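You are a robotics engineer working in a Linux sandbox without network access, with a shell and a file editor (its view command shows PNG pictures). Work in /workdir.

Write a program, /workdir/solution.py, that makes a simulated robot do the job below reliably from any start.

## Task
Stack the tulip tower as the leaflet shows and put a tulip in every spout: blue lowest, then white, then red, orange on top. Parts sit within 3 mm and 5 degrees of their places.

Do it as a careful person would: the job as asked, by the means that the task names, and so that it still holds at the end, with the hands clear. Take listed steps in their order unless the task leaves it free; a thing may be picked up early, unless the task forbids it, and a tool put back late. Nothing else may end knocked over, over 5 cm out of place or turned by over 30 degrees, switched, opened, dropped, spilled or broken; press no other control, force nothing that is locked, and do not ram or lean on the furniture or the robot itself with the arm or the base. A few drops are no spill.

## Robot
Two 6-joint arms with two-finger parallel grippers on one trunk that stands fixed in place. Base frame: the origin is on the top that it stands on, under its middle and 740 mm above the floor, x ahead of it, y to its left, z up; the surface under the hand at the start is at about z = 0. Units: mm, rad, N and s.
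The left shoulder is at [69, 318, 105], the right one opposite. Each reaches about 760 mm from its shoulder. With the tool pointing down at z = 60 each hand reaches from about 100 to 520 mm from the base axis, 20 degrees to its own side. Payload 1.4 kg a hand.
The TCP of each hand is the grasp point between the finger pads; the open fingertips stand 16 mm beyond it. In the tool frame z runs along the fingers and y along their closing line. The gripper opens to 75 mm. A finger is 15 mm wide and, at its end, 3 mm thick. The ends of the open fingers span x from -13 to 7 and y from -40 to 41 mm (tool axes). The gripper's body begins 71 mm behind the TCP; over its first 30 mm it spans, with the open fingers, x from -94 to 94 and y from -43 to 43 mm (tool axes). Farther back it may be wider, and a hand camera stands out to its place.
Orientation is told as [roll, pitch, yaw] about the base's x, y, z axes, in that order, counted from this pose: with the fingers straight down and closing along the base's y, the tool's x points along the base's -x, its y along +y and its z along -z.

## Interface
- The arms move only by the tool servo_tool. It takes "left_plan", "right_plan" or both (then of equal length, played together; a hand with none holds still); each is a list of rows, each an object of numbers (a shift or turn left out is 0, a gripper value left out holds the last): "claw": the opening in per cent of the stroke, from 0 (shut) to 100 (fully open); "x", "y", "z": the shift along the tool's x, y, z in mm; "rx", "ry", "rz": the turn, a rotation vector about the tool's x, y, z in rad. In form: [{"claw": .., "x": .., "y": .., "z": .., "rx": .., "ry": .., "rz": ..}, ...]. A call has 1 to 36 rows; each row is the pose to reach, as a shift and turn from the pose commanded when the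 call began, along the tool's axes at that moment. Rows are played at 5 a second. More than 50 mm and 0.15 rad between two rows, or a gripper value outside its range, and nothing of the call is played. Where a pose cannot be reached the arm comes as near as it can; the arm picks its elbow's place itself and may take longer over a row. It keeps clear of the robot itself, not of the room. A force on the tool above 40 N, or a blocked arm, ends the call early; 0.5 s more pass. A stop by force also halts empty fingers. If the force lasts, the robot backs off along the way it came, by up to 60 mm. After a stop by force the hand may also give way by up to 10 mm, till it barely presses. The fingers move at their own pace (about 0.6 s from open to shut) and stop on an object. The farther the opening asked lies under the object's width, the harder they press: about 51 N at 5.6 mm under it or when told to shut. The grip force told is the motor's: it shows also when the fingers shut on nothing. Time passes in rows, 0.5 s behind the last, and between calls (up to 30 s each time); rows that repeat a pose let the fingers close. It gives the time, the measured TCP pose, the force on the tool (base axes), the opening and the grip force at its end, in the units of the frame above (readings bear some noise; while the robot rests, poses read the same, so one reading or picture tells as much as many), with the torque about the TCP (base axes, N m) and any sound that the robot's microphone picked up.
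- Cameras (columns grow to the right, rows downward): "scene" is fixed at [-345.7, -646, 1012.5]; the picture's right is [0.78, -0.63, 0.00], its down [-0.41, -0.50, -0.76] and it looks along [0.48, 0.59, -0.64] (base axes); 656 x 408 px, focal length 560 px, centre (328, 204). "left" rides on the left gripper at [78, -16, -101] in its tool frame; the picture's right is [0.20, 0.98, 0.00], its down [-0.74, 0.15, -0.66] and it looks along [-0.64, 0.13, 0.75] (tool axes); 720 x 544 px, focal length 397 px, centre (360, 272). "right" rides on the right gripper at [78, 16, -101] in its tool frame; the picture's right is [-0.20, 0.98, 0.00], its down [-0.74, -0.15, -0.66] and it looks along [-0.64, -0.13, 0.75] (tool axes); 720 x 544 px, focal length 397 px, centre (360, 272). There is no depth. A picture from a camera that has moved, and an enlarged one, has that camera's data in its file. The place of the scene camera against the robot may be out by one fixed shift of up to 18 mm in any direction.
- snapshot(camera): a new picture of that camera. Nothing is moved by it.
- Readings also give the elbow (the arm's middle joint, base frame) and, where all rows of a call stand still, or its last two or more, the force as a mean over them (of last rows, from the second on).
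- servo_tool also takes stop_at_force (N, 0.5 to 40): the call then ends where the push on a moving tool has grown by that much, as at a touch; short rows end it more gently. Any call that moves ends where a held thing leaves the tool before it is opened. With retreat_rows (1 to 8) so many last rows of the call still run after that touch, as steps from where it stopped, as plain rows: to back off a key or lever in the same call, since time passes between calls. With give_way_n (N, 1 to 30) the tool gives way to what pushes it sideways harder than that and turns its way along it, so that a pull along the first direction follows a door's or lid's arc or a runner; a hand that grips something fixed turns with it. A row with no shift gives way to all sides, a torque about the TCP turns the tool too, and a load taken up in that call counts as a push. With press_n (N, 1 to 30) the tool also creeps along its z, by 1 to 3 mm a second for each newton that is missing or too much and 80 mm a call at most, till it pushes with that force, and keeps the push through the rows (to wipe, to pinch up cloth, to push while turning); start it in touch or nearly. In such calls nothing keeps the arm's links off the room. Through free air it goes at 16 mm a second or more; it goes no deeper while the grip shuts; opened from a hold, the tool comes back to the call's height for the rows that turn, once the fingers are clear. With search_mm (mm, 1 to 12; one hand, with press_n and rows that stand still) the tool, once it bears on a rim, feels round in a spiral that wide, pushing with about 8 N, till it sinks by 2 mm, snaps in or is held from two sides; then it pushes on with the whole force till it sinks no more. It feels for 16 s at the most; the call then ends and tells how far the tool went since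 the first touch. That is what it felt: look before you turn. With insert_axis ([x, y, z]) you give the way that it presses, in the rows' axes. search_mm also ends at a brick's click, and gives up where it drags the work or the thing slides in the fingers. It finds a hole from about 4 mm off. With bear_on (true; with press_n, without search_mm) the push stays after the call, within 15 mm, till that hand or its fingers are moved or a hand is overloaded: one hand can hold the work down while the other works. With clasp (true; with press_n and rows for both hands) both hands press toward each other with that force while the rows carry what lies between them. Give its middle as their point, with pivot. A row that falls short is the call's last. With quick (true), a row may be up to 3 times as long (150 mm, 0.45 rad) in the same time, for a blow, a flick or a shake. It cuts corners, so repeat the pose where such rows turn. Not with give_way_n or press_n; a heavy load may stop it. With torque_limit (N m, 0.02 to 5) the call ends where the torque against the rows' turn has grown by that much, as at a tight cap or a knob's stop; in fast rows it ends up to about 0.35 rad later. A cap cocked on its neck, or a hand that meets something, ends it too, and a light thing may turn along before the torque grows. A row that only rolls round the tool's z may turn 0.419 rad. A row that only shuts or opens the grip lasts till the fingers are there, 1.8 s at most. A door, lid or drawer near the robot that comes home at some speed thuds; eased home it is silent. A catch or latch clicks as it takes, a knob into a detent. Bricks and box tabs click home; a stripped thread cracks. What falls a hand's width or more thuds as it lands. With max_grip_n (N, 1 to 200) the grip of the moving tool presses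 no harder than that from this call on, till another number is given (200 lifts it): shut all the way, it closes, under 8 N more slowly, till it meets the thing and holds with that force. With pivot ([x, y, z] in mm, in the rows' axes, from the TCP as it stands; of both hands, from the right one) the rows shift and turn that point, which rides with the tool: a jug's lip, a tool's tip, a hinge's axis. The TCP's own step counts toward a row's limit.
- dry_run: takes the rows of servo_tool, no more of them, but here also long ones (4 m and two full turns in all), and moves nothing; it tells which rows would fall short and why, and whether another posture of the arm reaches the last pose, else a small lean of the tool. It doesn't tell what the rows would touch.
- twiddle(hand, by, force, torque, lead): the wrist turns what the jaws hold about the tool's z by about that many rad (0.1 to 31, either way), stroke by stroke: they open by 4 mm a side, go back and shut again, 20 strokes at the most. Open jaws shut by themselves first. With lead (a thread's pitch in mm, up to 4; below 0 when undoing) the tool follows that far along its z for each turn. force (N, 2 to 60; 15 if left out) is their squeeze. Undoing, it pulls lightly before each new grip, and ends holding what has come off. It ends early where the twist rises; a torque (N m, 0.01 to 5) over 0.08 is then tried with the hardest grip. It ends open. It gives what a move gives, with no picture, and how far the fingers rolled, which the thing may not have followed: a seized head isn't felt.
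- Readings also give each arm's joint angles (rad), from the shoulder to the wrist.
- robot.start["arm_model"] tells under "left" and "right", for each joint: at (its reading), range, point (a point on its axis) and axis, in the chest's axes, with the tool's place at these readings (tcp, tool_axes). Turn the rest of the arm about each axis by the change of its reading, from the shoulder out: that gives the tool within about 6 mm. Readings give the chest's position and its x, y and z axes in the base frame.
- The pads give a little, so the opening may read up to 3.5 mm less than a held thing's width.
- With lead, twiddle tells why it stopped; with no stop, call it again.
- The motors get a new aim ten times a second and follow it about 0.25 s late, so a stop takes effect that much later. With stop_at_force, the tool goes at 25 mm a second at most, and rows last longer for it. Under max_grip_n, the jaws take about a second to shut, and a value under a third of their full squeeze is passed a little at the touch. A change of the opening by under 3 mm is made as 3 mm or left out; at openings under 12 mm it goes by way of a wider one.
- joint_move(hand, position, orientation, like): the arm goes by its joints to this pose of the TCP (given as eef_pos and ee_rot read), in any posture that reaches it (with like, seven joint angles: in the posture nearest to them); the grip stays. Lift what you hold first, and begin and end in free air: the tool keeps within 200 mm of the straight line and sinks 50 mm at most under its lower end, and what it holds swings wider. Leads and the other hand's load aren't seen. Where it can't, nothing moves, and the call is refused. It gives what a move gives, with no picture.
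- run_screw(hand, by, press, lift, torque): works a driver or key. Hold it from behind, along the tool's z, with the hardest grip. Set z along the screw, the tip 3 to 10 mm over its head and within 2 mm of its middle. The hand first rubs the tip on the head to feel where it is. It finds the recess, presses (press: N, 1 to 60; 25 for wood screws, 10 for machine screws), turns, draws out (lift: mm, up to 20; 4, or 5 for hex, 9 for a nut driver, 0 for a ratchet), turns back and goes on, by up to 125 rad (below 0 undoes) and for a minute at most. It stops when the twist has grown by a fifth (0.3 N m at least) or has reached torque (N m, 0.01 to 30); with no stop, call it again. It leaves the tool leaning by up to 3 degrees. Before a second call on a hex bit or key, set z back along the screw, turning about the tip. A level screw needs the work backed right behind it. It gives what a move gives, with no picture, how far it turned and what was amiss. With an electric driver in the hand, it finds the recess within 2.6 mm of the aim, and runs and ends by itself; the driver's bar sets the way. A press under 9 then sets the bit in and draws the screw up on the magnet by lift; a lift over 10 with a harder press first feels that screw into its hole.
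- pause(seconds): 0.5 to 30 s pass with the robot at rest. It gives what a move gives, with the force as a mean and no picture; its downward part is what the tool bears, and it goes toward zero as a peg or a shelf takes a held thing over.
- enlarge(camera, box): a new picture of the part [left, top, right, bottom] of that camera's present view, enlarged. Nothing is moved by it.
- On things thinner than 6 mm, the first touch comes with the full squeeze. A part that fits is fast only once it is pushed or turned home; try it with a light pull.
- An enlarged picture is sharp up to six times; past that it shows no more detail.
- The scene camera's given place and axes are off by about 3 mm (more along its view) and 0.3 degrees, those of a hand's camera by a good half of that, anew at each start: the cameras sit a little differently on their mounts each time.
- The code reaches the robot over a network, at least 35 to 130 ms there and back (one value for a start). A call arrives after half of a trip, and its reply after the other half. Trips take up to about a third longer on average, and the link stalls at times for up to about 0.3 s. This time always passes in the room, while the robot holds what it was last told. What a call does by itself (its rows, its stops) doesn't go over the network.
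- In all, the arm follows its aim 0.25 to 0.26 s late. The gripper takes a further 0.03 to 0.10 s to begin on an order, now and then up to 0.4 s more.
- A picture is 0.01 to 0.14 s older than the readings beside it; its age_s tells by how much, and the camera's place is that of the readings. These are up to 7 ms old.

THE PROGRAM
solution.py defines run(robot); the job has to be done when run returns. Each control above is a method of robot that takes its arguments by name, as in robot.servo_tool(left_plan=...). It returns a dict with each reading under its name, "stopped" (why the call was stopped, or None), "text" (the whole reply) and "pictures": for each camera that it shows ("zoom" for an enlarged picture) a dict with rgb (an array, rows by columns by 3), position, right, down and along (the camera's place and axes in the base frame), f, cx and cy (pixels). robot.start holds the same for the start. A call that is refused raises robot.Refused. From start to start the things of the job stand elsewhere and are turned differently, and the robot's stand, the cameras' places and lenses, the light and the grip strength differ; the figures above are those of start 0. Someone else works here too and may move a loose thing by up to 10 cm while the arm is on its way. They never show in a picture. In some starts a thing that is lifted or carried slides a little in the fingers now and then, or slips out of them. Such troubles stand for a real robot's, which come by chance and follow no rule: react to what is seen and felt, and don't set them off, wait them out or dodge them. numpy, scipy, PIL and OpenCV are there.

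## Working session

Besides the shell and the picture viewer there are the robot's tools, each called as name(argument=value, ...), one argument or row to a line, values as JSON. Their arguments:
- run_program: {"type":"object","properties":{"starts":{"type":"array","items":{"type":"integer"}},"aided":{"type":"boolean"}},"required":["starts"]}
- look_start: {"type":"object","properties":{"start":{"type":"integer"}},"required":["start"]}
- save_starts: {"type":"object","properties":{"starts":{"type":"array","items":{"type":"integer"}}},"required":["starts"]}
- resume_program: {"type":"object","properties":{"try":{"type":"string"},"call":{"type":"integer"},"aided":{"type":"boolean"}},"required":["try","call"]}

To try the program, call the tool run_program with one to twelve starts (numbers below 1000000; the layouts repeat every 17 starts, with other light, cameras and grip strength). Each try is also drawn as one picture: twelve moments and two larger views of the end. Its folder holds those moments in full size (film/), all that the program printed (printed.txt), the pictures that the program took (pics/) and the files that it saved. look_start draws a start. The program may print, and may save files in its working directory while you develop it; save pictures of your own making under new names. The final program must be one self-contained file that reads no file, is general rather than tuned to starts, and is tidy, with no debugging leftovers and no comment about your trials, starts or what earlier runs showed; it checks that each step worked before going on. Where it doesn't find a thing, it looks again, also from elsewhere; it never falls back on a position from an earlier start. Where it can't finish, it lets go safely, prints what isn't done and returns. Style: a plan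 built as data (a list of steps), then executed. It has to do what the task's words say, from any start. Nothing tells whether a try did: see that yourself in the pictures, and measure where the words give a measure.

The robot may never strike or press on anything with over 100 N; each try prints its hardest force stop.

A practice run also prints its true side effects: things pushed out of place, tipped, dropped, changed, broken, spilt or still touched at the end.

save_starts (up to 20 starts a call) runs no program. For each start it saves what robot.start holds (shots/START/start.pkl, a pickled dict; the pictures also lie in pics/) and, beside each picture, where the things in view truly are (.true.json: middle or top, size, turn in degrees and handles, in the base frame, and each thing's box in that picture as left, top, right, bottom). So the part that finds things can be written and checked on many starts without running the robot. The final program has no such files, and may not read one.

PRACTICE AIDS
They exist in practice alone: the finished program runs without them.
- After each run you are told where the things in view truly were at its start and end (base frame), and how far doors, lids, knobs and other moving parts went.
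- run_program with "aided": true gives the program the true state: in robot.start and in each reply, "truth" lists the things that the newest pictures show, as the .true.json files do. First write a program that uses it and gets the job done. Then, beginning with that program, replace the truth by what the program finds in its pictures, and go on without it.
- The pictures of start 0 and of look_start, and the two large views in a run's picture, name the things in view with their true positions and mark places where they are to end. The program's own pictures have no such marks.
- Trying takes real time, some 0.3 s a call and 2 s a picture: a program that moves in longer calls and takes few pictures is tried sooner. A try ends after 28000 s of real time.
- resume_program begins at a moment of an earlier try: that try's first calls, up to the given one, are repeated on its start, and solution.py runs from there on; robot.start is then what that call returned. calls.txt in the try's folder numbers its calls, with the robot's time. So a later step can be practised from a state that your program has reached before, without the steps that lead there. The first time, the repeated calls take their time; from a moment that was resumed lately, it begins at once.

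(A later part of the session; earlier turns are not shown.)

View /tmp/m.png

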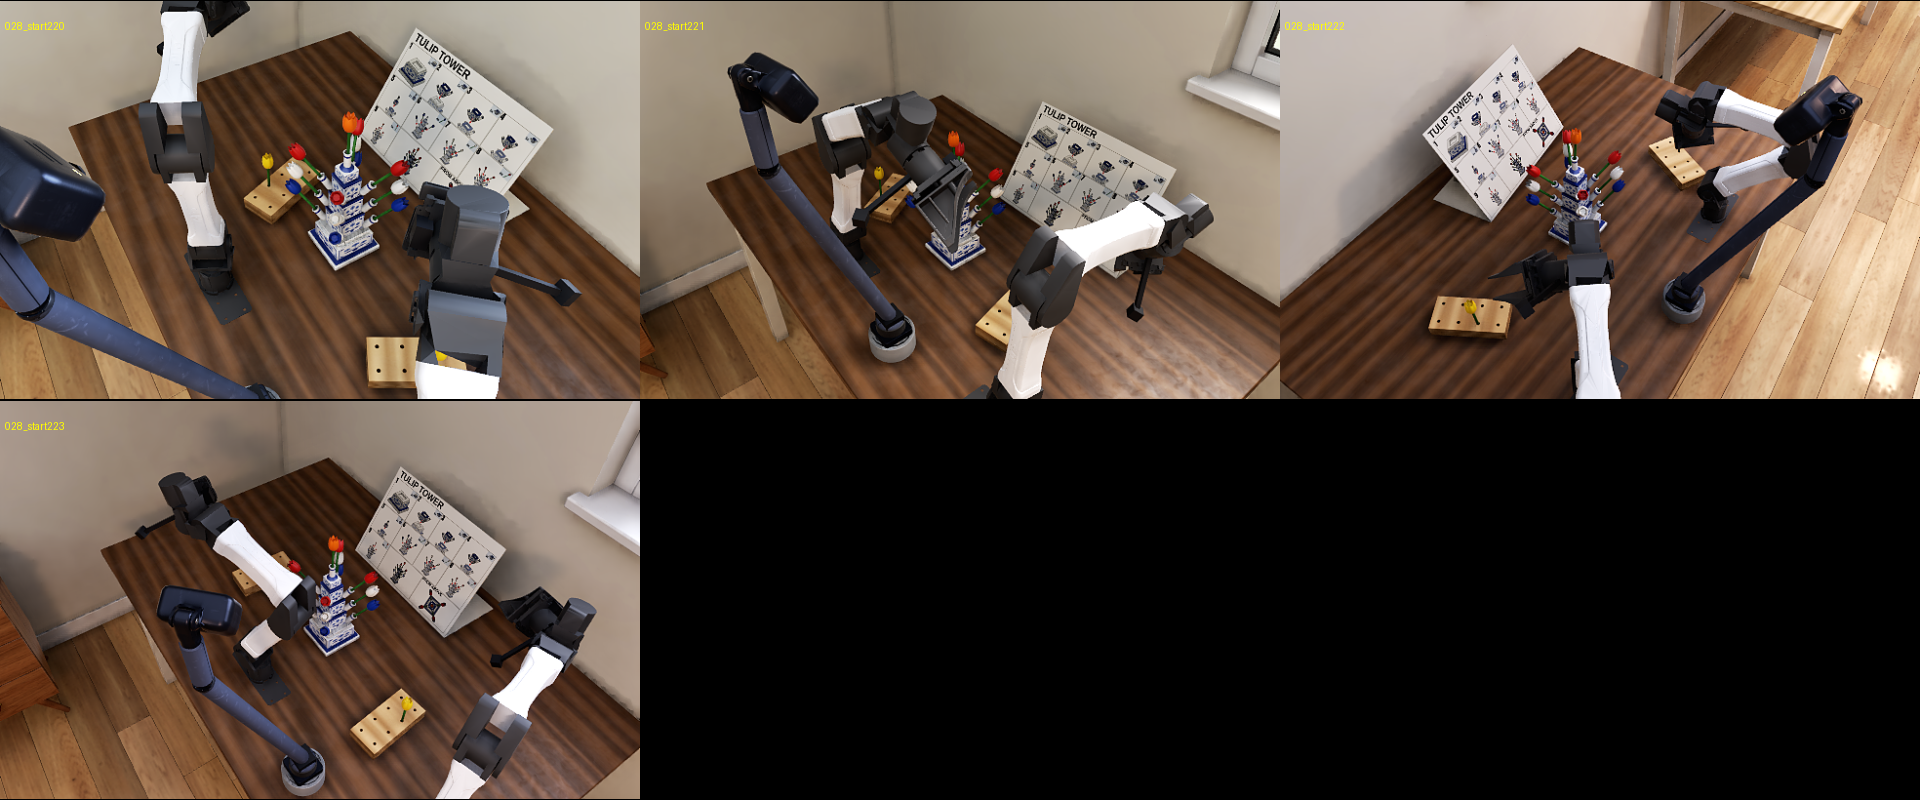

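```bash
cd /workdir/runs/028_start223; grep -n -B8 -A22 "can't be set down" dev.log | cut -c1-200; echo; grep -n -B6 -A60 "has slipped" dev.log | cut -c1-200; grep END ../028*/dev.log
```

```text
120-  fit 59 call 275 l:0.75/311 r:0.81/595 s:0.80/436 | large:0.76/104 blue :0.85/145 0.7s 
121-   misfit [ 0.7 -0.1  0.3]
122-   SKEW large tier -0.2 -> -0.2 calls 0 -0.0 0.5 0.2 -0.2
123-  fit 60 call 280 l:0.80/84 r:0.81/567 s:0.78/367 | blue :0.82/178 0.6s 
124-   after arm blue tulip [0.9 0.1 3.8]
125-ITEM blue tulip right 40 3+2 large tier call 280 cpu 158 real 851
126-  fit 61 call 286 r:0.71/506 | holde:0.60/20 | holde [ 0.6 -0.4  0. ] [-0.   0.   0.7] 0.4s 
127-  fit 62 call 288 r:0.74/543 | holde:0.65/30 0.5s 
128:TROUBLE 291 Trying again, as the blue tulip can't be set down as it is held.
129-ITEM blue tulip right 39 0+0 large tier call 291 cpu 160 real 886
130-  fit 63 call 299 r:0.79/829 l:0.71/388 s:0.77/290 | large:0.74/168 blue :0.86/205 | r [-1.  -0.6 -4.2] [-0.7 -0.2  0.1] | blue  [-1.   0.1  1.3] [-0.1  0.9  0.1] 0.9s 
131-   misfit [ 3.5 48.8  1.4]
132-  fit 64 call 303 r:0.77/811 l:0.71/392 s:0.77/257 | large:0.75/167 blue :0.87/221 0.9s 
133-   misfit [ 3.1 38.6  0.3]
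134-  fit 65 call 314 r:0.77/804 l:0.70/379 s:0.77/259 | large:0.74/167 blue :0.87/221 0.9s 
135-   misfit [ 1.6 35.7  1.1]
136-  fit 66 call 321 r:0.77/676 l:0.68/340 s:0.77/253 | large:0.73/194 blue :0.86/156 0.9s 
137-   misfit [0.8 1.2 0.2]
138-   SKEW large tier -0.2 -> -0.2 calls 0 0.4 0.4 0.1 -0.2
139-  fit 67 call 326 r:0.76/728 l:0.69/359 s:0.78/253 | blue :0.79/167 | blue  [-0.8 -0.  -0.3] [ 0.   0.2 -0.1] 0.9s 
140-   after arm blue tulip [0.6 0.1 3.6]
141-ITEM blue tulip left 50 3+1 large tier call 326 cpu 173 real 988
142-  fit 68 call 331 l:0.84/500 | holde:0.70/63 | holde [-0.5  1.4 -0. ] [ 0.  -0.   0.1] 0.2s 
143-  fit 69 call 333 l:0.81/569 | holde:0.69/69 | holde [-0.5  1.  -0. ] [-0.  -0.  -0.1] 0.2s 
144-  fit 70 call 341 l:0.81/89 r:0.82/671 s:0.79/570 | large:0.74/158 blue :0.86/297 | blue  [ 0.5 -1.3 -0.7] [-0.7  0.3  0.6] 0.9s 
145-   misfit [ 0.8 51.6  1.1]
146-  fit 71 call 345 l:0.85/89 r:0.82/689 s:0.78/572 | large:0.74/158 blue :0.87/295 0.8s 
147-   misfit [ 3.2 35.   0.1]
148-  fit 72 call 350 l:0.84/89 r:0.82/676 s:0.78/570 | large:0.74/158 blue :0.86/299 0.8s 
149-   misfit [ 0.2 35.1  0.4]
150-  fit 73 call 355 l:0.83/320 r:0.79/504 s:0.78/542 | large:0.74/158 blue :0.86/199 1.0s 

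276-  fit 136 call 705 r:0.78/541 l:0.74/306 s:0.74/403 | red t:0.83/129 | red t [-0.3 -0.1 -0.3] [ 0.2 -0.7  0.5] 1.4s 
277-   after arm red tulip [ 0.5 -0.2  4.2]
278-ITEM orange tulip left 60 2+2 spire call 705 cpu 332 real 2164
279-  fit 137 call 711 l:0.82/140 | holde:0.00/0 | holde [-0.5 -1.2 -0. ] [-0.   0.   0.5] 0.1s 
280-  fit 138 call 713 l:0.79/308 | holde:0.62/96 0.1s 
281-STOPPED 717 stopped in row 14 (left hand): the held thing left the tool; the commanded pose is now the measured one
282:TROUBLE 719 The orange tulip has slipped from the hand.
283-TROUBLE 719 Trying again, as the left arm stopped: stopped in row 14 (left hand): the held thing left the tool; the commanded pose is now the measured one.
284-  recognise scene [285.  60.] 0.83 ('orange tulip', array([203.3,  83.4,   3.4]), 85) 0.3s
285-ITEM orange tulip right 110 18+9 spire call 721 cpu 334 real 2205
286-  fit 139 call 726 r:0.71/324 | orang:0.66/73 | orang [ 0.5 -1.2  0.6] [-0.3 -0.9 -0. ] 0.1s 
287-  fit 139 call 726 r:0.73/327 | orang:0.69/73 | orang [ 0.2 -1.1  0.6] [-0.3 -1.  -0.1] 0.2s AFRESH
288-  fit 140 call 728 r:0.65/343 | orang:0.73/87 | orang [-0.8  0.5  0.2] [-0.2 -0.5  0.1] 0.1s 
289-  fit 140 call 728 r:0.71/345 | orang:0.73/87 | orang [-0.8  0.2  0.2] [-0.1 -0.4  0.2] 0.3s AFRESH
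290-  fit 141 call 730 r:0.68/342 | orang:0.73/109 0.1s 
291-  fit 142 call 738 r:0.82/91 l:0.80/210 s:0.77/344 | spire:0.65/136 orang:0.84/233 | orang [0.2 1.5 0.1] [-0.8  1.8 -1.3] 0.5s 
292-   misfit [ 5.5 43.3  2.5]
293-  fit 143 call 742 r:0.81/92 l:0.80/218 s:0.75/318 | spire:0.64/141 orang:0.84/239 0.5s 
294-   misfit [ 3.1 40.2  0.3]
295-  fit 144 call 753 r:0.81/92 l:0.80/209 s:0.77/328 | spire:0.65/139 orang:0.84/242 0.5s 
296-   misfit [ 1.4 36.5  0.4]
297-  fit 145 call 759 r:0.82/92 l:0.81/210 s:0.76/312 | spire:0.64/135 orang:0.84/238 0.6s 
298-   misfit [ 0.9 33.8  0.2]
299-  fit 146 call 764 r:0.83/92 l:0.81/206 s:0.76/319 | spire:0.64/135 orang:0.85/236 0.5s 
300-   misfit [ 1.3 35.3  0.2]
301-  fit 147 call 777 r:0.82/91 l:0.80/206 s:0.75/315 | spire:0.61/132 orang:0.85/237 0.6s 
302-   misfit [ 0.8 31.4  0.4]
303-  fit 148 call 782 r:0.80/75 l:0.77/175 s:0.77/311 | spire:0.62/133 orang:0.83/163 0.5s 
304-   misfit [0.2 4.2 0.8]
305-  fit 149 call 786 r:0.80/75 l:0.76/174 s:0.76/301 | spire:0.63/133 orang:0.81/160 0.7s 
306-   misfit [0.3 3.3 0.8]
307-  fit 150 call 791 r:0.64/37 l:0.81/188 s:0.78/413 | orang:0.81/192 | orang [-0.7 -0.  -0.3] [3.  2.7 0. ] 0.7s 
308-   after arm orange tulip [ 1.4 -0.3  4. ]
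309-  fit 151 call 798 l:0.71/514 r:0.83/899 s:0.82/716 | plint:0.70/103 1.4s 
310-TROUBLE 802 The tower is stacked, with a tulip in every spout.
311-END cpu 354 real 2398
../028_start220/dev.log:END cpu 382 real 2214
../028_start221/dev.log:END cpu 369 real 2185
../028_start222/dev.log:END cpu 345 real 2252
../028_start223/dev.log:END cpu 354 real 2398
```

run_program(
  starts=[224,225,226,227,229,230,231,232,233,234,236,237],
)

```text
start 224: the program ran to its end; ended at 1101 s after 616 calls; force stops 0; side effects: none; picture: runs/029_start224/film.png
truly, at the start (base frame, mm): large tower tier middle [140.0, -95.0, 29.0], turned -122.0 degrees; medium tower tier middle [328.0, 232.0, 29.0], turned 179.0 degrees; small tower tier middle [136.0, 143.0, 29.0], turned 65.0 degrees; tower spire middle [502.0, 113.0, 35.0], turned -123.0 degrees; blue wooden tulip middle [280.0, 400.0, 66.0], turned -78.0 degrees; blue wooden tulip middle [368.0, -307.0, 66.0], turned -119.0 degrees; blue wooden tulip middle [379.0, 374.0, 66.0], turned -78.0 degrees; blue wooden tulip middle [305.0, -325.0, 66.0], turned -119.0 degrees; white wooden tulip middle [334.0, 365.0, 66.0], turned -78.0 degrees; white wooden tulip middle [287.0, -263.0, 66.0], turned -119.0 degrees; white wooden tulip middle [415.0, 429.0, 66.0], turned -78.0 degrees; white wooden tulip middle [386.0, -370.0, 66.0], turned -119.0 degrees; red wooden tulip middle [370.0, 420.0, 66.0], turned -78.0 degrees; red wooden tulip middle [261.0, -300.0, 66.0], turned -119.0 degrees; red wooden tulip middle [424.0, 384.0, 66.0], turned -78.0 degrees; red wooden tulip middle [328.0, -285.0, 66.0], turned -119.0 degrees
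truly, at the end (base frame, mm): large tower tier middle [341.0, 50.0, 80.0], turned -90.0 degrees; medium tower tier middle [342.0, 50.0, 130.0], turned -180.0 degrees; small tower tier middle [342.0, 49.0, 180.0], turned 91.0 degrees; tower spire middle [342.0, 49.0, 236.0], turned -89.0 degrees; blue wooden tulip middle [284.0, 107.0, 118.0], turned -135.0 degrees; blue wooden tulip middle [284.0, -8.0, 117.0], turned -27.0 degrees; blue wooden tulip middle [398.0, 106.0, 117.0], turned -97.0 degrees; blue wooden tulip middle [398.0, -7.0, 117.0], turned -83.0 degrees; white wooden tulip middle [289.0, 103.0, 167.0], turned -93.0 degrees; white wooden tulip middle [394.0, -4.0, 167.0], turned -93.0 degrees; white wooden tulip middle [395.0, 103.0, 167.0], turned -72.0 degrees; white wooden tulip middle [288.0, -3.0, 167.0], turned -2.0 degrees; red wooden tulip middle [293.0, 98.0, 217.0], turned -137.0 degrees; red wooden tulip middle [294.0, 0.0, 217.0], turned -62.0 degrees; red wooden tulip middle [390.0, 100.0, 217.0], turned -173.0 degrees; red wooden tulip middle [392.0, 1.0, 217.0], turned -83.0 degrees
The tower is stacked, with a tulip in every spout.

start 225: the program ran to its end; ended at 1233 s after 707 calls; force stops 0; side effects: none; picture: runs/029_start225/film.png
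truly, at the start (base frame, mm): large tower tier middle [335.0, 100.0, 29.0], turned 0.0 degrees; medium tower tier middle [479.0, 275.0, 29.0], turned 149.0 degrees; small tower tier middle [222.0, 417.0, 29.0], turned -164.0 degrees; tower spire middle [479.0, 90.0, 35.0], turned -101.0 degrees; blue wooden tulip middle [244.0, 576.0, 66.0], turned -87.0 degrees; blue wooden tulip middle [309.0, -42.0, 66.0], turned -118.0 degrees; blue wooden tulip middle [339.0, 535.0, 66.0], turned -87.0 degrees; blue wooden tulip middle [247.0, -61.0, 66.0], turned -118.0 degrees; white wooden tulip middle [293.0, 532.0, 66.0], turned -87.0 degrees; white wooden tulip middle [227.0, 1.0, 66.0], turned -118.0 degrees; white wooden tulip middle [382.0, 583.0, 66.0], turned -87.0 degrees; white wooden tulip middle [328.0, -104.0, 66.0], turned -118.0 degrees; red wooden tulip middle [336.0, 581.0, 66.0], turned -87.0 degrees; red wooden tulip middle [202.0, -37.0, 66.0], turned -118.0 degrees; red wooden tulip middle [384.0, 537.0, 66.0], turned -87.0 degrees; red wooden tulip middle [268.0, -20.0, 66.0], turned -118.0 degrees
truly, at the end (base frame, mm): large tower tier middle [340.0, 250.0, 80.0], turned 0.0 degrees; medium tower tier middle [339.0, 250.0, 130.0], turned -180.0 degrees; small tower tier middle [339.0, 249.0, 180.0], turned -179.0 degrees; tower spire middle [339.0, 249.0, 236.0], turned -89.0 degrees; blue wooden tulip middle [283.0, 308.0, 117.0], turned -54.0 degrees; blue wooden tulip middle [283.0, 194.0, 117.0], turned -101.0 degrees; blue wooden tulip middle [397.0, 307.0, 117.0], turned -88.0 degrees; blue wooden tulip middle [397.0, 193.0, 117.0], turned -117.0 degrees; white wooden tulip middle [393.0, 302.0, 167.0], turned -140.0 degrees; white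 wooden tulip middle [287.0, 197.0, 167.0], turned -161.0 degrees; white wooden tulip middle [287.0, 303.0, 167.0], turned -153.0 degrees; white wooden tulip middle [392.0, 196.0, 167.0], turned -125.0 degrees; red wooden tulip middle [290.0, 298.0, 217.0], turned -92.0 degrees; red wooden tulip middle [388.0, 200.0, 217.0], turned -124.0 degrees; red wooden tulip middle [388.0, 298.0, 217.0], turned -96.0 degrees; red wooden tulip middle [290.0, 200.0, 217.0], turned -91.0 degrees
The tower is stacked, with a tulip in every spout.

start 226: the program ran to its end; ended at 1191 s after 673 calls; force stops 0; side effects: none; picture: runs/029_start226/film.png
truly, at the start (base frame, mm): large tower tier middle [315.0, -26.0, 29.0], turned -138.0 degrees; medium tower tier middle [476.0, 486.0, 29.0], turned -156.0 degrees; small tower tier middle [464.0, 295.0, 29.0], turned -167.0 degrees; tower spire middle [219.0, 138.0, 35.0], turned 41.0 degrees; blue wooden tulip middle [176.0, 444.0, 66.0], turned -75.0 degrees; blue wooden tulip middle [414.0, -163.0, 66.0], turned -80.0 degrees; blue wooden tulip middle [277.0, 424.0, 66.0], turned -75.0 degrees; blue wooden tulip middle [377.0, -216.0, 66.0], turned -80.0 degrees; white wooden tulip middle [232.0, 412.0, 66.0], turned -75.0 degrees; white wooden tulip middle [323.0, -179.0, 66.0], turned -80.0 degrees; white wooden tulip middle [309.0, 480.0, 66.0], turned -75.0 degrees; white wooden tulip middle [467.0, -200.0, 66.0], turned -80.0 degrees; red wooden tulip middle [265.0, 468.0, 66.0], turned -75.0 degrees; red wooden tulip middle [327.0, -225.0, 66.0], turned -80.0 degrees; red wooden tulip middle [321.0, 436.0, 66.0], turned -75.0 degrees; red wooden tulip middle [369.0, -171.0, 66.0],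 turned -80.0 degrees
truly, at the end (base frame, mm): large tower tier middle [340.0, 149.0, 80.0], turned -90.0 degrees; medium tower tier middle [341.0, 149.0, 130.0], turned -180.0 degrees; small tower tier middle [342.0, 150.0, 180.0], turned -180.0 degrees; tower spire middle [342.0, 150.0, 236.0], turned 90.0 degrees; blue wooden tulip middle [284.0, 207.0, 117.0], turned -93.0 degrees; blue wooden tulip middle [284.0, 92.0, 117.0], turned -27.0 degrees; blue wooden tulip middle [398.0, 206.0, 117.0], turned -97.0 degrees; blue wooden tulip middle [398.0, 93.0, 117.0], turned -83.0 degrees; white wooden tulip middle [394.0, 202.0, 167.0], turned -140.0 degrees; white wooden tulip middle [394.0, 96.0, 167.0], turned -6.0 degrees; white wooden tulip middle [288.0, 202.0, 167.0], turned -144.0 degrees; white wooden tulip middle [288.0, 96.0, 167.0], turned -31.0 degrees; red wooden tulip middle [292.0, 198.0, 217.0], turned -117.0 degrees; red wooden tulip middle [391.0, 101.0, 217.0], turned -39.0 degrees; red wooden tulip middle [391.0, 199.0, 217.0], turned -96.0 degrees; red wooden tulip middle [293.0, 101.0, 217.0], turned -116.0 degrees
Trying again, as the left arm stopped: it fell short.
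The red tulip has slipped from the hand.
Trying again, as the right arm stopped: stopped in row 10 (right hand): the held thing left the tool; the commanded pose is now the measured one.
The tower is stacked, with a tulip in every spout.

start 227: the program ran to its end; ended at 1195 s after 681 calls; force stops 0; side effects: none; picture: runs/029_start227/film.png
truly, at the start (base frame, mm): large tower tier middle [172.0, 170.0, 29.0], turned -77.0 degrees; medium tower tier middle [445.0, 408.0, 29.0], turned -77.0 degrees; small tower tier middle [386.0, 622.0, 29.0], turned -52.0 degrees; tower spire middle [219.0, 18.0, 35.0], turned -69.0 degrees; blue wooden tulip middle [161.0, 449.0, 66.0], turned -76.0 degrees; blue wooden tulip middle [426.0, -148.0, 66.0], turned -88.0 degrees; blue wooden tulip middle [262.0, 426.0, 66.0], turned -76.0 degrees; blue wooden tulip middle [382.0, -196.0, 66.0], turned -88.0 degrees; white wooden tulip middle [217.0, 415.0, 66.0], turned -76.0 degrees; white wooden tulip middle [334.0, -152.0, 66.0], turned -88.0 degrees; white wooden tulip middle [295.0, 482.0, 66.0], turned -76.0 degrees; white wooden tulip middle [474.0, -192.0, 66.0], turned -88.0 degrees; red wooden tulip middle [251.0, 471.0, 66.0], turned -76.0 degrees; red wooden tulip middle [331.0, -198.0, 66.0], turned -88.0 degrees; red wooden tulip middle [306.0, 437.0, 66.0], turned -76.0 degrees; red wooden tulip middle [380.0, -150.0, 66.0], turned -88.0 degrees
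truly, at the end (base frame, mm): large tower tier middle [340.0, 150.0, 80.0], turned -89.0 degrees; medium tower tier middle [340.0, 150.0, 130.0], turned -89.0 degrees; small tower tier middle [340.0, 151.0, 180.0], turned -89.0 degrees; tower spire middle [340.0, 151.0, 236.0], turned 1.0 degrees; blue wooden tulip middle [282.0, 206.0, 117.0], turned -116.0 degrees; blue wooden tulip middle [399.0, 95.0, 117.0], turned -82.0 degrees; blue wooden tulip middle [397.0, 208.0, 117.0], turned -96.0 degrees; blue wooden tulip middle [285.0, 92.0, 117.0], turned -26.0 degrees; white wooden tulip middle [392.0, 204.0, 167.0], turned -138.0 degrees; white wooden tulip middle [393.0, 98.0, 167.0], turned -50.0 degrees; white wooden tulip middle [286.0, 203.0, 167.0], turned -127.0 degrees; white wooden tulip middle [288.0, 96.0, 167.0], turned -27.0 degrees; red wooden tulip middle [290.0, 198.0, 217.0], turned -120.0 degrees; red wooden tulip middle [390.0, 102.0, 217.0], turned -49.0 degrees; red wooden tulip middle [387.0, 201.0, 217.0], turned -87.0 degrees; red wooden tulip middle [292.0, 100.0, 217.0], turned -46.0 degrees
The tower is stacked, with a tulip in every spout.

start 229: the program ran to its end; ended at 1200 s after 680 calls; force stops 0; side effects: none; picture: runs/029_start229/film.png
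truly, at the start (base frame, mm): large tower tier middle [414.0, 108.0, 29.0], turned 171.0 degrees; medium tower tier middle [441.0, 420.0, 29.0], turned -82.0 degrees; small tower tier middle [198.0, 298.0, 29.0], turned 164.0 degrees; tower spire middle [172.0, 197.0, 35.0], turned -1.0 degrees; blue wooden tulip middle [175.0, 540.0, 66.0], turned -109.0 degrees; blue wooden tulip middle [256.0, 45.0, 66.0], turned -79.0 degrees; blue wooden tulip middle [247.0, 467.0, 66.0], turned -109.0 degrees; blue wooden tulip middle [220.0, -9.0, 66.0], turned -79.0 degrees; white wooden tulip middle [203.0, 482.0, 66.0], turned -109.0 degrees; white wooden tulip middle [165.0, 27.0, 66.0], turned -79.0 degrees; white wooden tulip middle [305.0, 496.0, 66.0], turned -109.0 degrees; white wooden tulip middle [310.0, 9.0, 66.0], turned -79.0 degrees; red wooden tulip middle [262.0, 510.0, 66.0], turned -109.0 degrees; red wooden tulip middle [170.0, -19.0, 66.0], turned -79.0 degrees; red wooden tulip middle [291.0, 452.0, 66.0], turned -109.0 degrees; red wooden tulip middle [211.0, 36.0, 66.0], turned -79.0 degrees
truly, at the end (base frame, mm): large tower tier middle [339.0, 250.0, 80.0], turned -180.0 degrees; medium tower tier middle [339.0, 250.0, 130.0], turned -90.0 degrees; small tower tier middle [339.0, 250.0, 180.0], turned 91.0 degrees; tower spire middle [339.0, 251.0, 236.0], turned 1.0 degrees; blue wooden tulip middle [283.0, 193.0, 118.0], turned 164.0 degrees; blue wooden tulip middle [397.0, 307.0, 117.0], turned -2.0 degrees; blue wooden tulip middle [283.0, 308.0, 117.0], turned -153.0 degrees; blue wooden tulip middle [397.0, 194.0, 117.0], turned -145.0 degrees; white wooden tulip middle [392.0, 303.0, 167.0], turned -173.0 degrees; white wooden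 tulip middle [392.0, 197.0, 167.0], turned -123.0 degrees; white wooden tulip middle [286.0, 303.0, 167.0], turned -124.0 degrees; white wooden tulip middle [286.0, 197.0, 167.0], turned -32.0 degrees; red wooden tulip middle [290.0, 298.0, 217.0], turned -92.0 degrees; red wooden tulip middle [390.0, 202.0, 217.0], turned -83.0 degrees; red wooden tulip middle [388.0, 300.0, 217.0], turned -139.0 degrees; red wooden tulip middle [291.0, 200.0, 217.0], turned -66.0 degrees
The tower is stacked, with a tulip in every spout.

start 230: the program ran to its end; ended at 1489 s after 763 calls; force stops 0; side effects: none; picture: runs/029_start230/film.png
truly, at the start (base frame, mm): large tower tier middle [270.0, -49.0, 29.0], turned -36.0 degrees; medium tower tier middle [544.0, 420.0, 29.0], turned -116.0 degrees; small tower tier middle [371.0, 337.0, 29.0], turned -107.0 degrees; tower spire middle [161.0, 216.0, 35.0], turned -96.0 degrees; blue wooden tulip middle [241.0, 486.0, 66.0], turned -57.0 degrees; blue wooden tulip middle [385.0, -169.0, 66.0], turned -95.0 degrees; blue wooden tulip middle [343.0, 498.0, 66.0], turned -57.0 degrees; blue wooden tulip middle [335.0, -211.0, 66.0], turned -95.0 degrees; white wooden tulip middle [305.0, 473.0, 66.0], turned -57.0 degrees; white wooden tulip middle [293.0, -161.0, 66.0], turned -95.0 degrees; white wooden tulip middle [357.0, 561.0, 66.0], turned -57.0 degrees; white wooden tulip middle [427.0, -219.0, 66.0], turned -95.0 degrees; red wooden tulip middle [318.0, 536.0, 66.0], turned -57.0 degrees; red wooden tulip middle [284.0, -207.0, 66.0], turned -95.0 degrees; red wooden tulip middle [382.0, 523.0, 66.0], turned -57.0 degrees; red wooden tulip middle [339.0, -165.0, 66.0], turned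 -95.0 degrees
truly, at the end (base frame, mm): large tower tier middle [341.0, 150.0, 80.0], turned -1.0 degrees; medium tower tier middle [340.0, 149.0, 130.0], turned -91.0 degrees; small tower tier middle [339.0, 149.0, 180.0], turned -91.0 degrees; tower spire middle [339.0, 148.0, 236.0], turned -91.0 degrees; blue wooden tulip middle [284.0, 208.0, 118.0], turned -104.0 degrees; blue wooden tulip middle [385.0, -169.0, 66.0], turned -95.0 degrees; blue wooden tulip middle [398.0, 207.0, 117.0], turned -89.0 degrees; blue wooden tulip middle [283.0, 93.0, 117.0], turned -28.0 degrees; white wooden tulip middle [305.0, 473.0, 66.0], turned -57.0 degrees; white wooden tulip middle [293.0, -161.0, 66.0], turned -95.0 degrees; white wooden tulip middle [357.0, 561.0, 66.0], turned -57.0 degrees; white wooden tulip middle [427.0, -219.0, 66.0], turned -95.0 degrees; red wooden tulip middle [318.0, 536.0, 66.0], turned -57.0 degrees; red wooden tulip middle [284.0, -207.0, 66.0], turned -95.0 degrees; red wooden tulip middle [382.0, 523.0, 66.0], turned -57.0 degrees; red wooden tulip middle [339.0, -165.0, 66.0], turned -95.0 degrees
Trying again, as the left arm stopped: it fell short.
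Trying again, as the spire can't be set down as it is held.
Trying again, as a blue tulip is missing.
Trying again, as a blue tulip is missing.
Trying again, as a blue tulip is missing.
Trying again, as a blue tulip is missing.
Trying again, as a blue tulip is missing.
Trying again, as a blue tulip is missing.
Trying again, as a blue tulip is missing.
Trying again, as a blue tulip is missing.
Trying again, as a blue tulip is missing.
Trying again, as a blue tulip is missing.
Not done: blue tulip in every spout of the large tier.
Not done: white tulip in every spout of the medium tier.
Not done: red tulip in every spout of the small tier.
Not done: orange tulip in every spout of the spire.

start 231: the simulator could not run this start; take another

start 232: the program ran to its end; ended at 1168 s after 672 calls; force stops 0; side effects: none; picture: runs/029_start232/film.png
truly, at the start (base frame, mm): large tower tier middle [183.0, -41.0, 29.0], turned -93.0 degrees; medium tower tier middle [339.0, 197.0, 29.0], turned 2.0 degrees; small tower tier middle [163.0, 119.0, 29.0], turned -69.0 degrees; tower spire middle [457.0, -58.0, 35.0], turned 78.0 degrees; blue wooden tulip middle [323.0, 407.0, 66.0], turned -85.0 degrees; blue wooden tulip middle [457.0, -225.0, 66.0], turned -121.0 degrees; blue wooden tulip middle [419.0, 369.0, 66.0], turned -85.0 degrees; blue wooden tulip middle [389.0, -238.0, 66.0], turned -122.0 degrees; white wooden tulip middle [373.0, 365.0, 66.0], turned -85.0 degrees; white wooden tulip middle [378.0, -178.0, 66.0], turned -121.0 degrees; white wooden tulip middle [461.0, 419.0, 66.0], turned -85.0 degrees; white wooden tulip middle [473.0, -288.0, 66.0], turned -121.0 degrees; red wooden tulip middle [415.0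, 415.0, 66.0], turned -85.0 degrees; red wooden tulip middle [350.0, -215.0, 66.0], turned -121.0 degrees; red wooden tulip middle [465.0, 373.0, 66.0], turned -85.0 degrees; red wooden tulip middle [418.0, -202.0, 66.0], turned -121.0 degrees
truly, at the end (base frame, mm): large tower tier middle [340.0, 50.0, 80.0], turned 0.0 degrees; medium tower tier middle [341.0, 49.0, 130.0], turned -1.0 degrees; small tower tier middle [341.0, 49.0, 180.0], turned -91.0 degrees; tower spire middle [341.0, 48.0, 236.0], turned 179.0 degrees; blue wooden tulip middle [284.0, 107.0, 117.0], turned -125.0 degrees; blue wooden tulip middle [282.0, -7.0, 117.0], turned -35.0 degrees; blue wooden tulip middle [397.0, 107.0, 117.0], turned -88.0 degrees; blue wooden tulip middle [396.0, -8.0, 117.0], turned -93.0 degrees; white wooden tulip middle [289.0, 103.0, 167.0], turned -95.0 degrees; white wooden tulip middle [287.0, -3.0, 167.0], turned -110.0 degrees; white wooden tulip middle [395.0, 101.0, 167.0], turned -64.0 degrees; white wooden tulip middle [393.0, -5.0, 167.0], turned -125.0 degrees; red wooden tulip middle [293.0, 98.0, 217.0], turned -144.0 degrees; red wooden tulip middle [292.0, 0.0, 217.0], turned -88.0 degrees; red wooden tulip middle [391.0, 97.0, 217.0], turned -174.0 degrees; red wooden tulip middle [390.0, -1.0, 217.0], turned -86.0 degrees
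Trying again, as the medium tier is not where it was.
The tower is stacked, with a tulip in every spout.

start 233: the program ran to its end; ended at 1182 s after 647 calls; force stops 0; side effects: none; picture: runs/029_start233/film.png
truly, at the start (base frame, mm): large tower tier middle [191.0, 144.0, 29.0], turned 2.0 degrees; medium tower tier middle [487.0, 447.0, 29.0], turned -9.0 degrees; small tower tier middle [500.0, 298.0, 29.0], turned 61.0 degrees; tower spire middle [265.0, 40.0, 35.0], turned 154.0 degrees; blue wooden tulip middle [167.0, 450.0, 66.0], turned -74.0 degrees; blue wooden tulip middle [308.0, -125.0, 66.0], turned -99.0 degrees; blue wooden tulip middle [268.0, 431.0, 66.0], turned -74.0 degrees; blue wooden tulip middle [255.0, -163.0, 66.0], turned -99.0 degrees; white wooden tulip middle [224.0, 418.0, 66.0], turned -74.0 degrees; white wooden tulip middle [217.0, -110.0, 66.0], turned -99.0 degrees; white wooden tulip middle [299.0, 488.0, 66.0], turned -74.0 degrees; white wooden tulip middle [346.0, -177.0, 66.0], turned -99.0 degrees; red wooden tulip middle [255.0, 475.0, 66.0], turned -74.0 degrees; red wooden tulip middle [205.0, -155.0, 66.0], turned -99.0 degrees; red wooden tulip middle [312.0, 444.0, 66.0], turned -74.0 degrees; red wooden tulip middle [263.0, -117.0, 66.0], turned -99.0 degrees
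truly, at the end (base frame, mm): large tower tier middle [340.0, 200.0, 80.0], turned 91.0 degrees; medium tower tier middle [340.0, 200.0, 130.0], turned 1.0 degrees; small tower tier middle [339.0, 201.0, 180.0], turned 90.0 degrees; tower spire middle [339.0, 202.0, 236.0], turned -180.0 degrees; blue wooden tulip middle [284.0, 142.0, 117.0], turned 179.0 degrees; blue wooden tulip middle [396.0, 258.0, 117.0], turned -1.0 degrees; blue wooden tulip middle [282.0, 255.0, 117.0], turned -82.0 degrees; blue wooden tulip middle [398.0, 144.0, 117.0], turned -49.0 degrees; white wooden tulip middle [287.0, 253.0, 167.0], turned -92.0 degrees; white wooden tulip middle [394.0, 148.0, 167.0], turned -116.0 degrees; white wooden tulip middle [392.0, 254.0, 167.0], turned -87.0 degrees; white wooden tulip middle [287.0, 147.0, 167.0], turned -34.0 degrees; red wooden tulip middle [290.0, 250.0, 217.0], turned -97.0 degrees; red wooden tulip middle [290.0, 152.0, 217.0], turned -65.0 degrees; red wooden tulip middle [388.0, 250.0, 217.0], turned -102.0 degrees; red wooden tulip middle [389.0, 152.0, 217.0], turned -85.0 degrees
The tower is stacked, with a tulip in every spout.

start 234: the program ran to its end; ended at 1148 s after 638 calls; force stops 0; side effects: none; picture: runs/029_start234/film.png
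truly, at the start (base frame, mm): large tower tier middle [252.0, 33.0, 29.0], turned -9.0 degrees; medium tower tier middle [372.0, 356.0, 29.0], turned -46.0 degrees; small tower tier middle [190.0, 384.0, 29.0], turned -168.0 degrees; tower spire middle [176.0, -80.0, 35.0], turned -92.0 degrees; blue wooden tulip middle [284.0, 544.0, 66.0], turned -84.0 degrees; blue wooden tulip middle [338.0, -77.0, 66.0], turned -75.0 degrees; blue wooden tulip middle [380.0, 508.0, 66.0], turned -84.0 degrees; blue wooden tulip middle [306.0, -134.0, 66.0], turned -75.0 degrees; white wooden tulip middle [334.0, 503.0, 66.0], turned -84.0 degrees; white wooden tulip middle [249.0, -102.0, 66.0], turned -75.0 degrees; white wooden tulip middle [421.0, 559.0, 66.0], turned -84.0 degrees; white wooden tulip middle [395.0, -110.0, 66.0], turned -75.0 degrees; red wooden tulip middle [375.0, 554.0, 66.0], turned -84.0 degrees; red wooden tulip middle [257.0, -147.0, 66.0], turned -75.0 degrees; red wooden tulip middle [426.0, 513.0, 66.0], turned -84.0 degrees; red wooden tulip middle [294.0, -90.0, 66.0], turned -75.0 degrees
truly, at the end (base frame, mm): large tower tier middle [291.0, 200.0, 80.0], turned 90.0 degrees; medium tower tier middle [292.0, 199.0, 130.0], turned 0.0 degrees; small tower tier middle [292.0, 199.0, 180.0], turned -179.0 degrees; tower spire middle [292.0, 198.0, 236.0], turned 0.0 degrees; blue wooden tulip middle [233.0, 256.0, 117.0], turned -40.0 degrees; blue wooden tulip middle [348.0, 143.0, 117.0], turned -41.0 degrees; blue wooden tulip middle [348.0, 257.0, 117.0], turned -87.0 degrees; blue wooden tulip middle [234.0, 142.0, 117.0], turned -27.0 degrees; white wooden tulip middle [345.0, 252.0, 167.0], turned -141.0 degrees; white wooden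 tulip middle [238.0, 252.0, 167.0], turned -40.0 degrees; white wooden tulip middle [345.0, 146.0, 167.0], turned -118.0 degrees; white wooden tulip middle [239.0, 145.0, 167.0], turned -27.0 degrees; red wooden tulip middle [243.0, 247.0, 217.0], turned -97.0 degrees; red wooden tulip middle [342.0, 150.0, 217.0], turned -50.0 degrees; red wooden tulip middle [341.0, 248.0, 217.0], turned -96.0 degrees; red wooden tulip middle [244.0, 149.0, 217.0], turned -35.0 degrees
Trying again, as the right arm can't reach.
The tower is stacked, with a tulip in every spout.

start 236: the program ran to its end; ended at 1224 s after 670 calls; force stops 0; side effects: none; picture: runs/029_start236/film.png
truly, at the start (base frame, mm): large tower tier middle [224.0, -104.0, 29.0], turned -26.0 degrees; medium tower tier middle [441.0, 396.0, 29.0], turned -141.0 degrees; small tower tier middle [203.0, 270.0, 29.0], turned 44.0 degrees; tower spire middle [219.0, 70.0, 35.0], turned 165.0 degrees; blue wooden tulip middle [423.0, 78.0, 66.0], turned -58.0 degrees; blue wooden tulip middle [409.0, 15.0, 66.0], turned -58.0 degrees; white wooden tulip middle [345.0, 29.0, 66.0], turned -58.0 degrees; white wooden tulip middle [486.0, 64.0, 66.0], turned -58.0 degrees; red wooden tulip middle [366.0, -13.0, 66.0], turned -58.0 degrees; red wooden tulip middle [254.0, 418.0, 66.0], turned -127.0 degrees; red wooden tulip middle [384.0, 53.0, 66.0], turned -58.0 degrees; orange wooden tulip middle [458.0, 100.0, 66.0], turned -58.0 degrees; tulip tower plinth middle [340.0, 250.0, 30.0], turned -90.0 degrees; yellow wooden tulip middle [447.0, 39.0, 66.0], turned -58.0 degrees; beech tulip holder middle [414.0, 45.0, 16.0], turned -58.0 degrees; beech tulip holder middle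 [211.0, 480.0, 16.0], turned -127.0 degrees
truly, at the end (base frame, mm): large tower tier middle [340.0, 250.0, 80.0], turned 0.0 degrees; medium tower tier middle [339.0, 251.0, 130.0], turned -90.0 degrees; small tower tier middle [339.0, 251.0, 180.0], turned 1.0 degrees; tower spire middle [338.0, 252.0, 236.0], turned -179.0 degrees; blue wooden tulip middle [283.0, 308.0, 117.0], turned 173.0 degrees; blue wooden tulip middle [396.0, 192.0, 117.0], turned -7.0 degrees; blue wooden tulip middle [397.0, 307.0, 117.0], turned 177.0 degrees; blue wooden tulip middle [283.0, 193.0, 117.0], turned -27.0 degrees; white wooden tulip middle [393.0, 303.0, 167.0], turned 177.0 degrees; white wooden tulip middle [392.0, 197.0, 167.0], turned -7.0 degrees; white wooden tulip middle [287.0, 305.0, 167.0], turned -153.0 degrees; white wooden tulip middle [286.0, 198.0, 167.0], turned -17.0 degrees; red wooden tulip middle [289.0, 299.0, 217.0], turned -152.0 degrees; red wooden tulip middle [390.0, 204.0, 217.0], turned -38.0 degrees; red wooden tulip middle [387.0, 302.0, 217.0], turned -128.0 degrees; red wooden tulip middle [291.0, 201.0, 217.0], turned -32.0 degrees
The tower is stacked, with a tulip in every spout.

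start 237: the program ran to its end; ended at 1253 s after 704 calls; force stops 0; side effects: none; picture: runs/029_start237/film.png
truly, at the start (base frame, mm): large tower tier middle [193.0, 206.0, 29.0], turned 67.0 degrees; medium tower tier middle [477.0, 352.0, 29.0], turned -115.0 degrees; small tower tier middle [529.0, 605.0, 29.0], turned 114.0 degrees; tower spire middle [298.0, 148.0, 35.0], turned 158.0 degrees; blue wooden tulip middle [225.0, 440.0, 66.0], turned -70.0 degrees; blue wooden tulip middle [329.0, -53.0, 66.0], turned -121.0 degrees; blue wooden tulip middle [327.0, 429.0, 66.0], turned -70.0 degrees; blue wooden tulip middle [266.0, -69.0, 66.0], turned -121.0 degrees; white wooden tulip middle [284.0, 413.0, 66.0], turned -70.0 degrees; white wooden tulip middle [250.0, -5.0, 66.0], turned -121.0 degrees; white wooden tulip middle [355.0, 488.0, 66.0], turned -70.0 degrees; white wooden tulip middle [344.0, -116.0, 66.0], turned -121.0 degrees; red wooden tulip middle [311.0, 472.0, 66.0], turned -70.0 degrees; red wooden tulip middle [222.0, -42.0, 66.0], turned -121.0 degrees; red wooden tulip middle [370.0, 445.0, 66.0], turned -70.0 degrees; red wooden tulip middle [289.0, -29.0, 66.0], turned -121.0 degrees
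truly, at the end (base frame, mm): large tower tier middle [339.0, 250.0, 80.0], turned -180.0 degrees; medium tower tier middle [339.0, 249.0, 130.0], turned -89.0 degrees; small tower tier middle [339.0, 248.0, 180.0], turned 91.0 degrees; tower spire middle [338.0, 248.0, 236.0], turned -179.0 degrees; blue wooden tulip middle [283.0, 192.0, 117.0], turned 175.0 degrees; blue wooden tulip middle [396.0, 307.0, 117.0], turned -62.0 degrees; blue wooden tulip middle [282.0, 307.0, 117.0], turned -50.0 degrees; blue wooden tulip middle [397.0, 193.0, 117.0], turned -152.0 degrees; white wooden tulip middle [285.0, 302.0, 167.0], turned -6.0 degrees; white wooden tulip middle [391.0, 303.0, 167.0], turned -54.0 degrees; white wooden tulip middle [393.0, 197.0, 167.0], turned -116.0 degrees; white wooden tulip middle [287.0, 196.0, 167.0], turned -97.0 degrees; red wooden tulip middle [289.0, 297.0, 217.0], turned -90.0 degrees; red wooden tulip middle [388.0, 200.0, 217.0], turned -122.0 degrees; red wooden tulip middle [290.0, 199.0, 217.0], turned -110.0 degrees; red wooden tulip middle [387.0, 298.0, 217.0], turned -58.0 degrees
The tower is stacked, with a tulip in every spout.
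```

```bash
cd /workdir/runs/029_start230; grep -n "READ\|TROUBLE\|ITEM\|REJ\|recognise" dev.log | cut -c1-190 | head -90
```

```text
1:  recognise scene [660.  45.] 0.54 ('leaflet', array([518.1,  36.8,  -6.1]), 6) 0.2s
2:  recognise scene [330. 525.] 0.71 ('holder', array([308.1, 491.6,  -0. ]), 0) 1.1s
3:  recognise scene [ 360. -210.] 0.64 ('holder', array([ 302.5, -238.1,   -0. ]), 0) 0.5s
4:  recognise scene [270. -60.] 0.75 ('large tier', array([265.3, -57. ,  -0. ]), 0) 1.6s
5:  recognise scene [540. 420.] 0.78 ('medium tier', array([540.1, 408.7,   0. ]), 0) 1.3s
6:  recognise scene [375. 330.] 0.77 ('small tier', array([367.9, 325.9,   0. ]), 0) 1.0s
7:  recognise scene [285. 120.] 0.57 ('plinth', array([336. , 140.5,  -0. ]), 0) 0.7s
8:  recognise scene [ 420. -180.] 0.06 ('spire', array([ 431. , -176.4,   -0. ]), 0) 0.4s
9:  recognise scene [150. 195.] 0.72 ('spire', array([158.8, 207.2,   0. ]), 0) 0.3s
14:  fit 3 REJECTED
24:READ 12 calls ['red', 'blu', 'whi', 'whi', 'red', 'yel', 'blu']
26:  fit 13 REJECTED
28:  fit 14 REJECTED
34:  fit 18 REJECTED
36:  fit 19 REJECTED
38:  fit 20 REJECTED
40:  fit 21 REJECTED
42:  fit 22 REJECTED
43:READ 25 calls ['red', 'blu', 'tul', 'tul', 'whi', 'red', 'tul', 'tul']
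44:ITEM large tier right 30 0+0 plinth call 77 cpu 85 real 453
56:ITEM medium tier left 30 1+0 large tier call 108 cpu 109 real 582
68:ITEM small tier left 30 0+0 medium tier call 141 cpu 122 real 687
82:ITEM spire left 32 6+5 small tier call 181 cpu 136 real 864
86:TROUBLE 191 Trying again, as the left arm stopped: it fell short.
87:ITEM spire right 48 1+5 small tier call 191 cpu 139 real 897
91:TROUBLE 204 Trying again, as the spire can't be set down as it is held.
92:ITEM spire right 48 0+0 None call 204 cpu 142 real 935
101:ITEM spire left 32 0+5 small tier call 222 cpu 157 real 1029
113:ITEM blue tulip left 40 3+1 large tier call 251 cpu 174 real 1140
127:ITEM blue tulip left 20 0+0 large tier call 294 cpu 187 real 1269
139:ITEM blue tulip right 20 2+0 large tier call 325 cpu 200 real 1383
158:READ 13 calls ['red', 'whi', 'whi', 'red', 'yel']
160:  fit 85 REJECTED
163:  fit 86 REJECTED
169:  fit 91 REJECTED
171:  fit 92 REJECTED
173:  fit 93 REJECTED
176:READ 30 calls ['red', 'whi', 'red']
177:TROUBLE 397 Trying again, as a blue tulip is missing.
184:READ 13 calls ['red', 'whi', 'whi', 'red', 'yel']
186:  fit 102 REJECTED
188:  fit 103 REJECTED
194:  fit 108 REJECTED
196:  fit 109 REJECTED
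198:  fit 110 REJECTED
200:  fit 111 REJECTED
201:READ 28 calls ['red', 'whi', 'red', 'tul']
202:TROUBLE 438 Trying again, as a blue tulip is missing.
209:READ 14 calls ['red', 'whi', 'whi', 'red', 'yel']
211:  fit 118 REJECTED
213:  fit 119 REJECTED
220:READ 18 calls ['red', 'whi', 'red']
221:TROUBLE 470 Trying again, as a blue tulip is missing.
230:READ 17 calls ['red', 'whi', 'whi', 'red', 'yel']
232:  fit 134 REJECTED
234:  fit 135 REJECTED
236:  fit 136 REJECTED
240:  fit 139 REJECTED
241:  fit 138 REJECTED
243:  fit 140 REJECTED
245:  fit 141 REJECTED
250:READ 29 calls ['red', 'tul', 'tul', 'tul', 'whi', 'red', 'tul', 'tul']
251:TROUBLE 516 Trying again, as a blue tulip is missing.
258:READ 14 calls ['red', 'whi', 'whi', 'red', 'yel']
261:  fit 152 REJECTED
263:  fit 153 REJECTED
265:  fit 154 REJECTED
267:  fit 155 REJECTED
275:  fit 162 REJECTED
276:READ 29 calls ['red', 'tul', 'whi', 'red', 'tul']
277:TROUBLE 559 Trying again, as a blue tulip is missing.
284:READ 13 calls ['red', 'whi', 'whi', 'red', 'yel']
286:  fit 169 REJECTED
288:  fit 170 REJECTED
292:  fit 173 REJECTED
297:READ 21 calls ['red', 'whi', 'red']
298:TROUBLE 593 Trying again, as a blue tulip is missing.
305:READ 13 calls ['red', 'whi', 'whi', 'red', 'yel']
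307:  fit 184 REJECTED
309:  fit 185 REJECTED
313:  fit 188 REJECTED
317:  fit 191 REJECTED
319:  fit 192 REJECTED
321:  fit 193 REJECTED
322:READ 29 calls ['red', 'whi', 'red', 'tul']
323:TROUBLE 635 Trying again, as a blue tulip is missing.
330:READ 13 calls ['red', 'whi', 'whi', 'red', 'yel']
332:  fit 200 REJECTED
344:  fit 209 REJECTED
346:  fit 210 REJECTED
```

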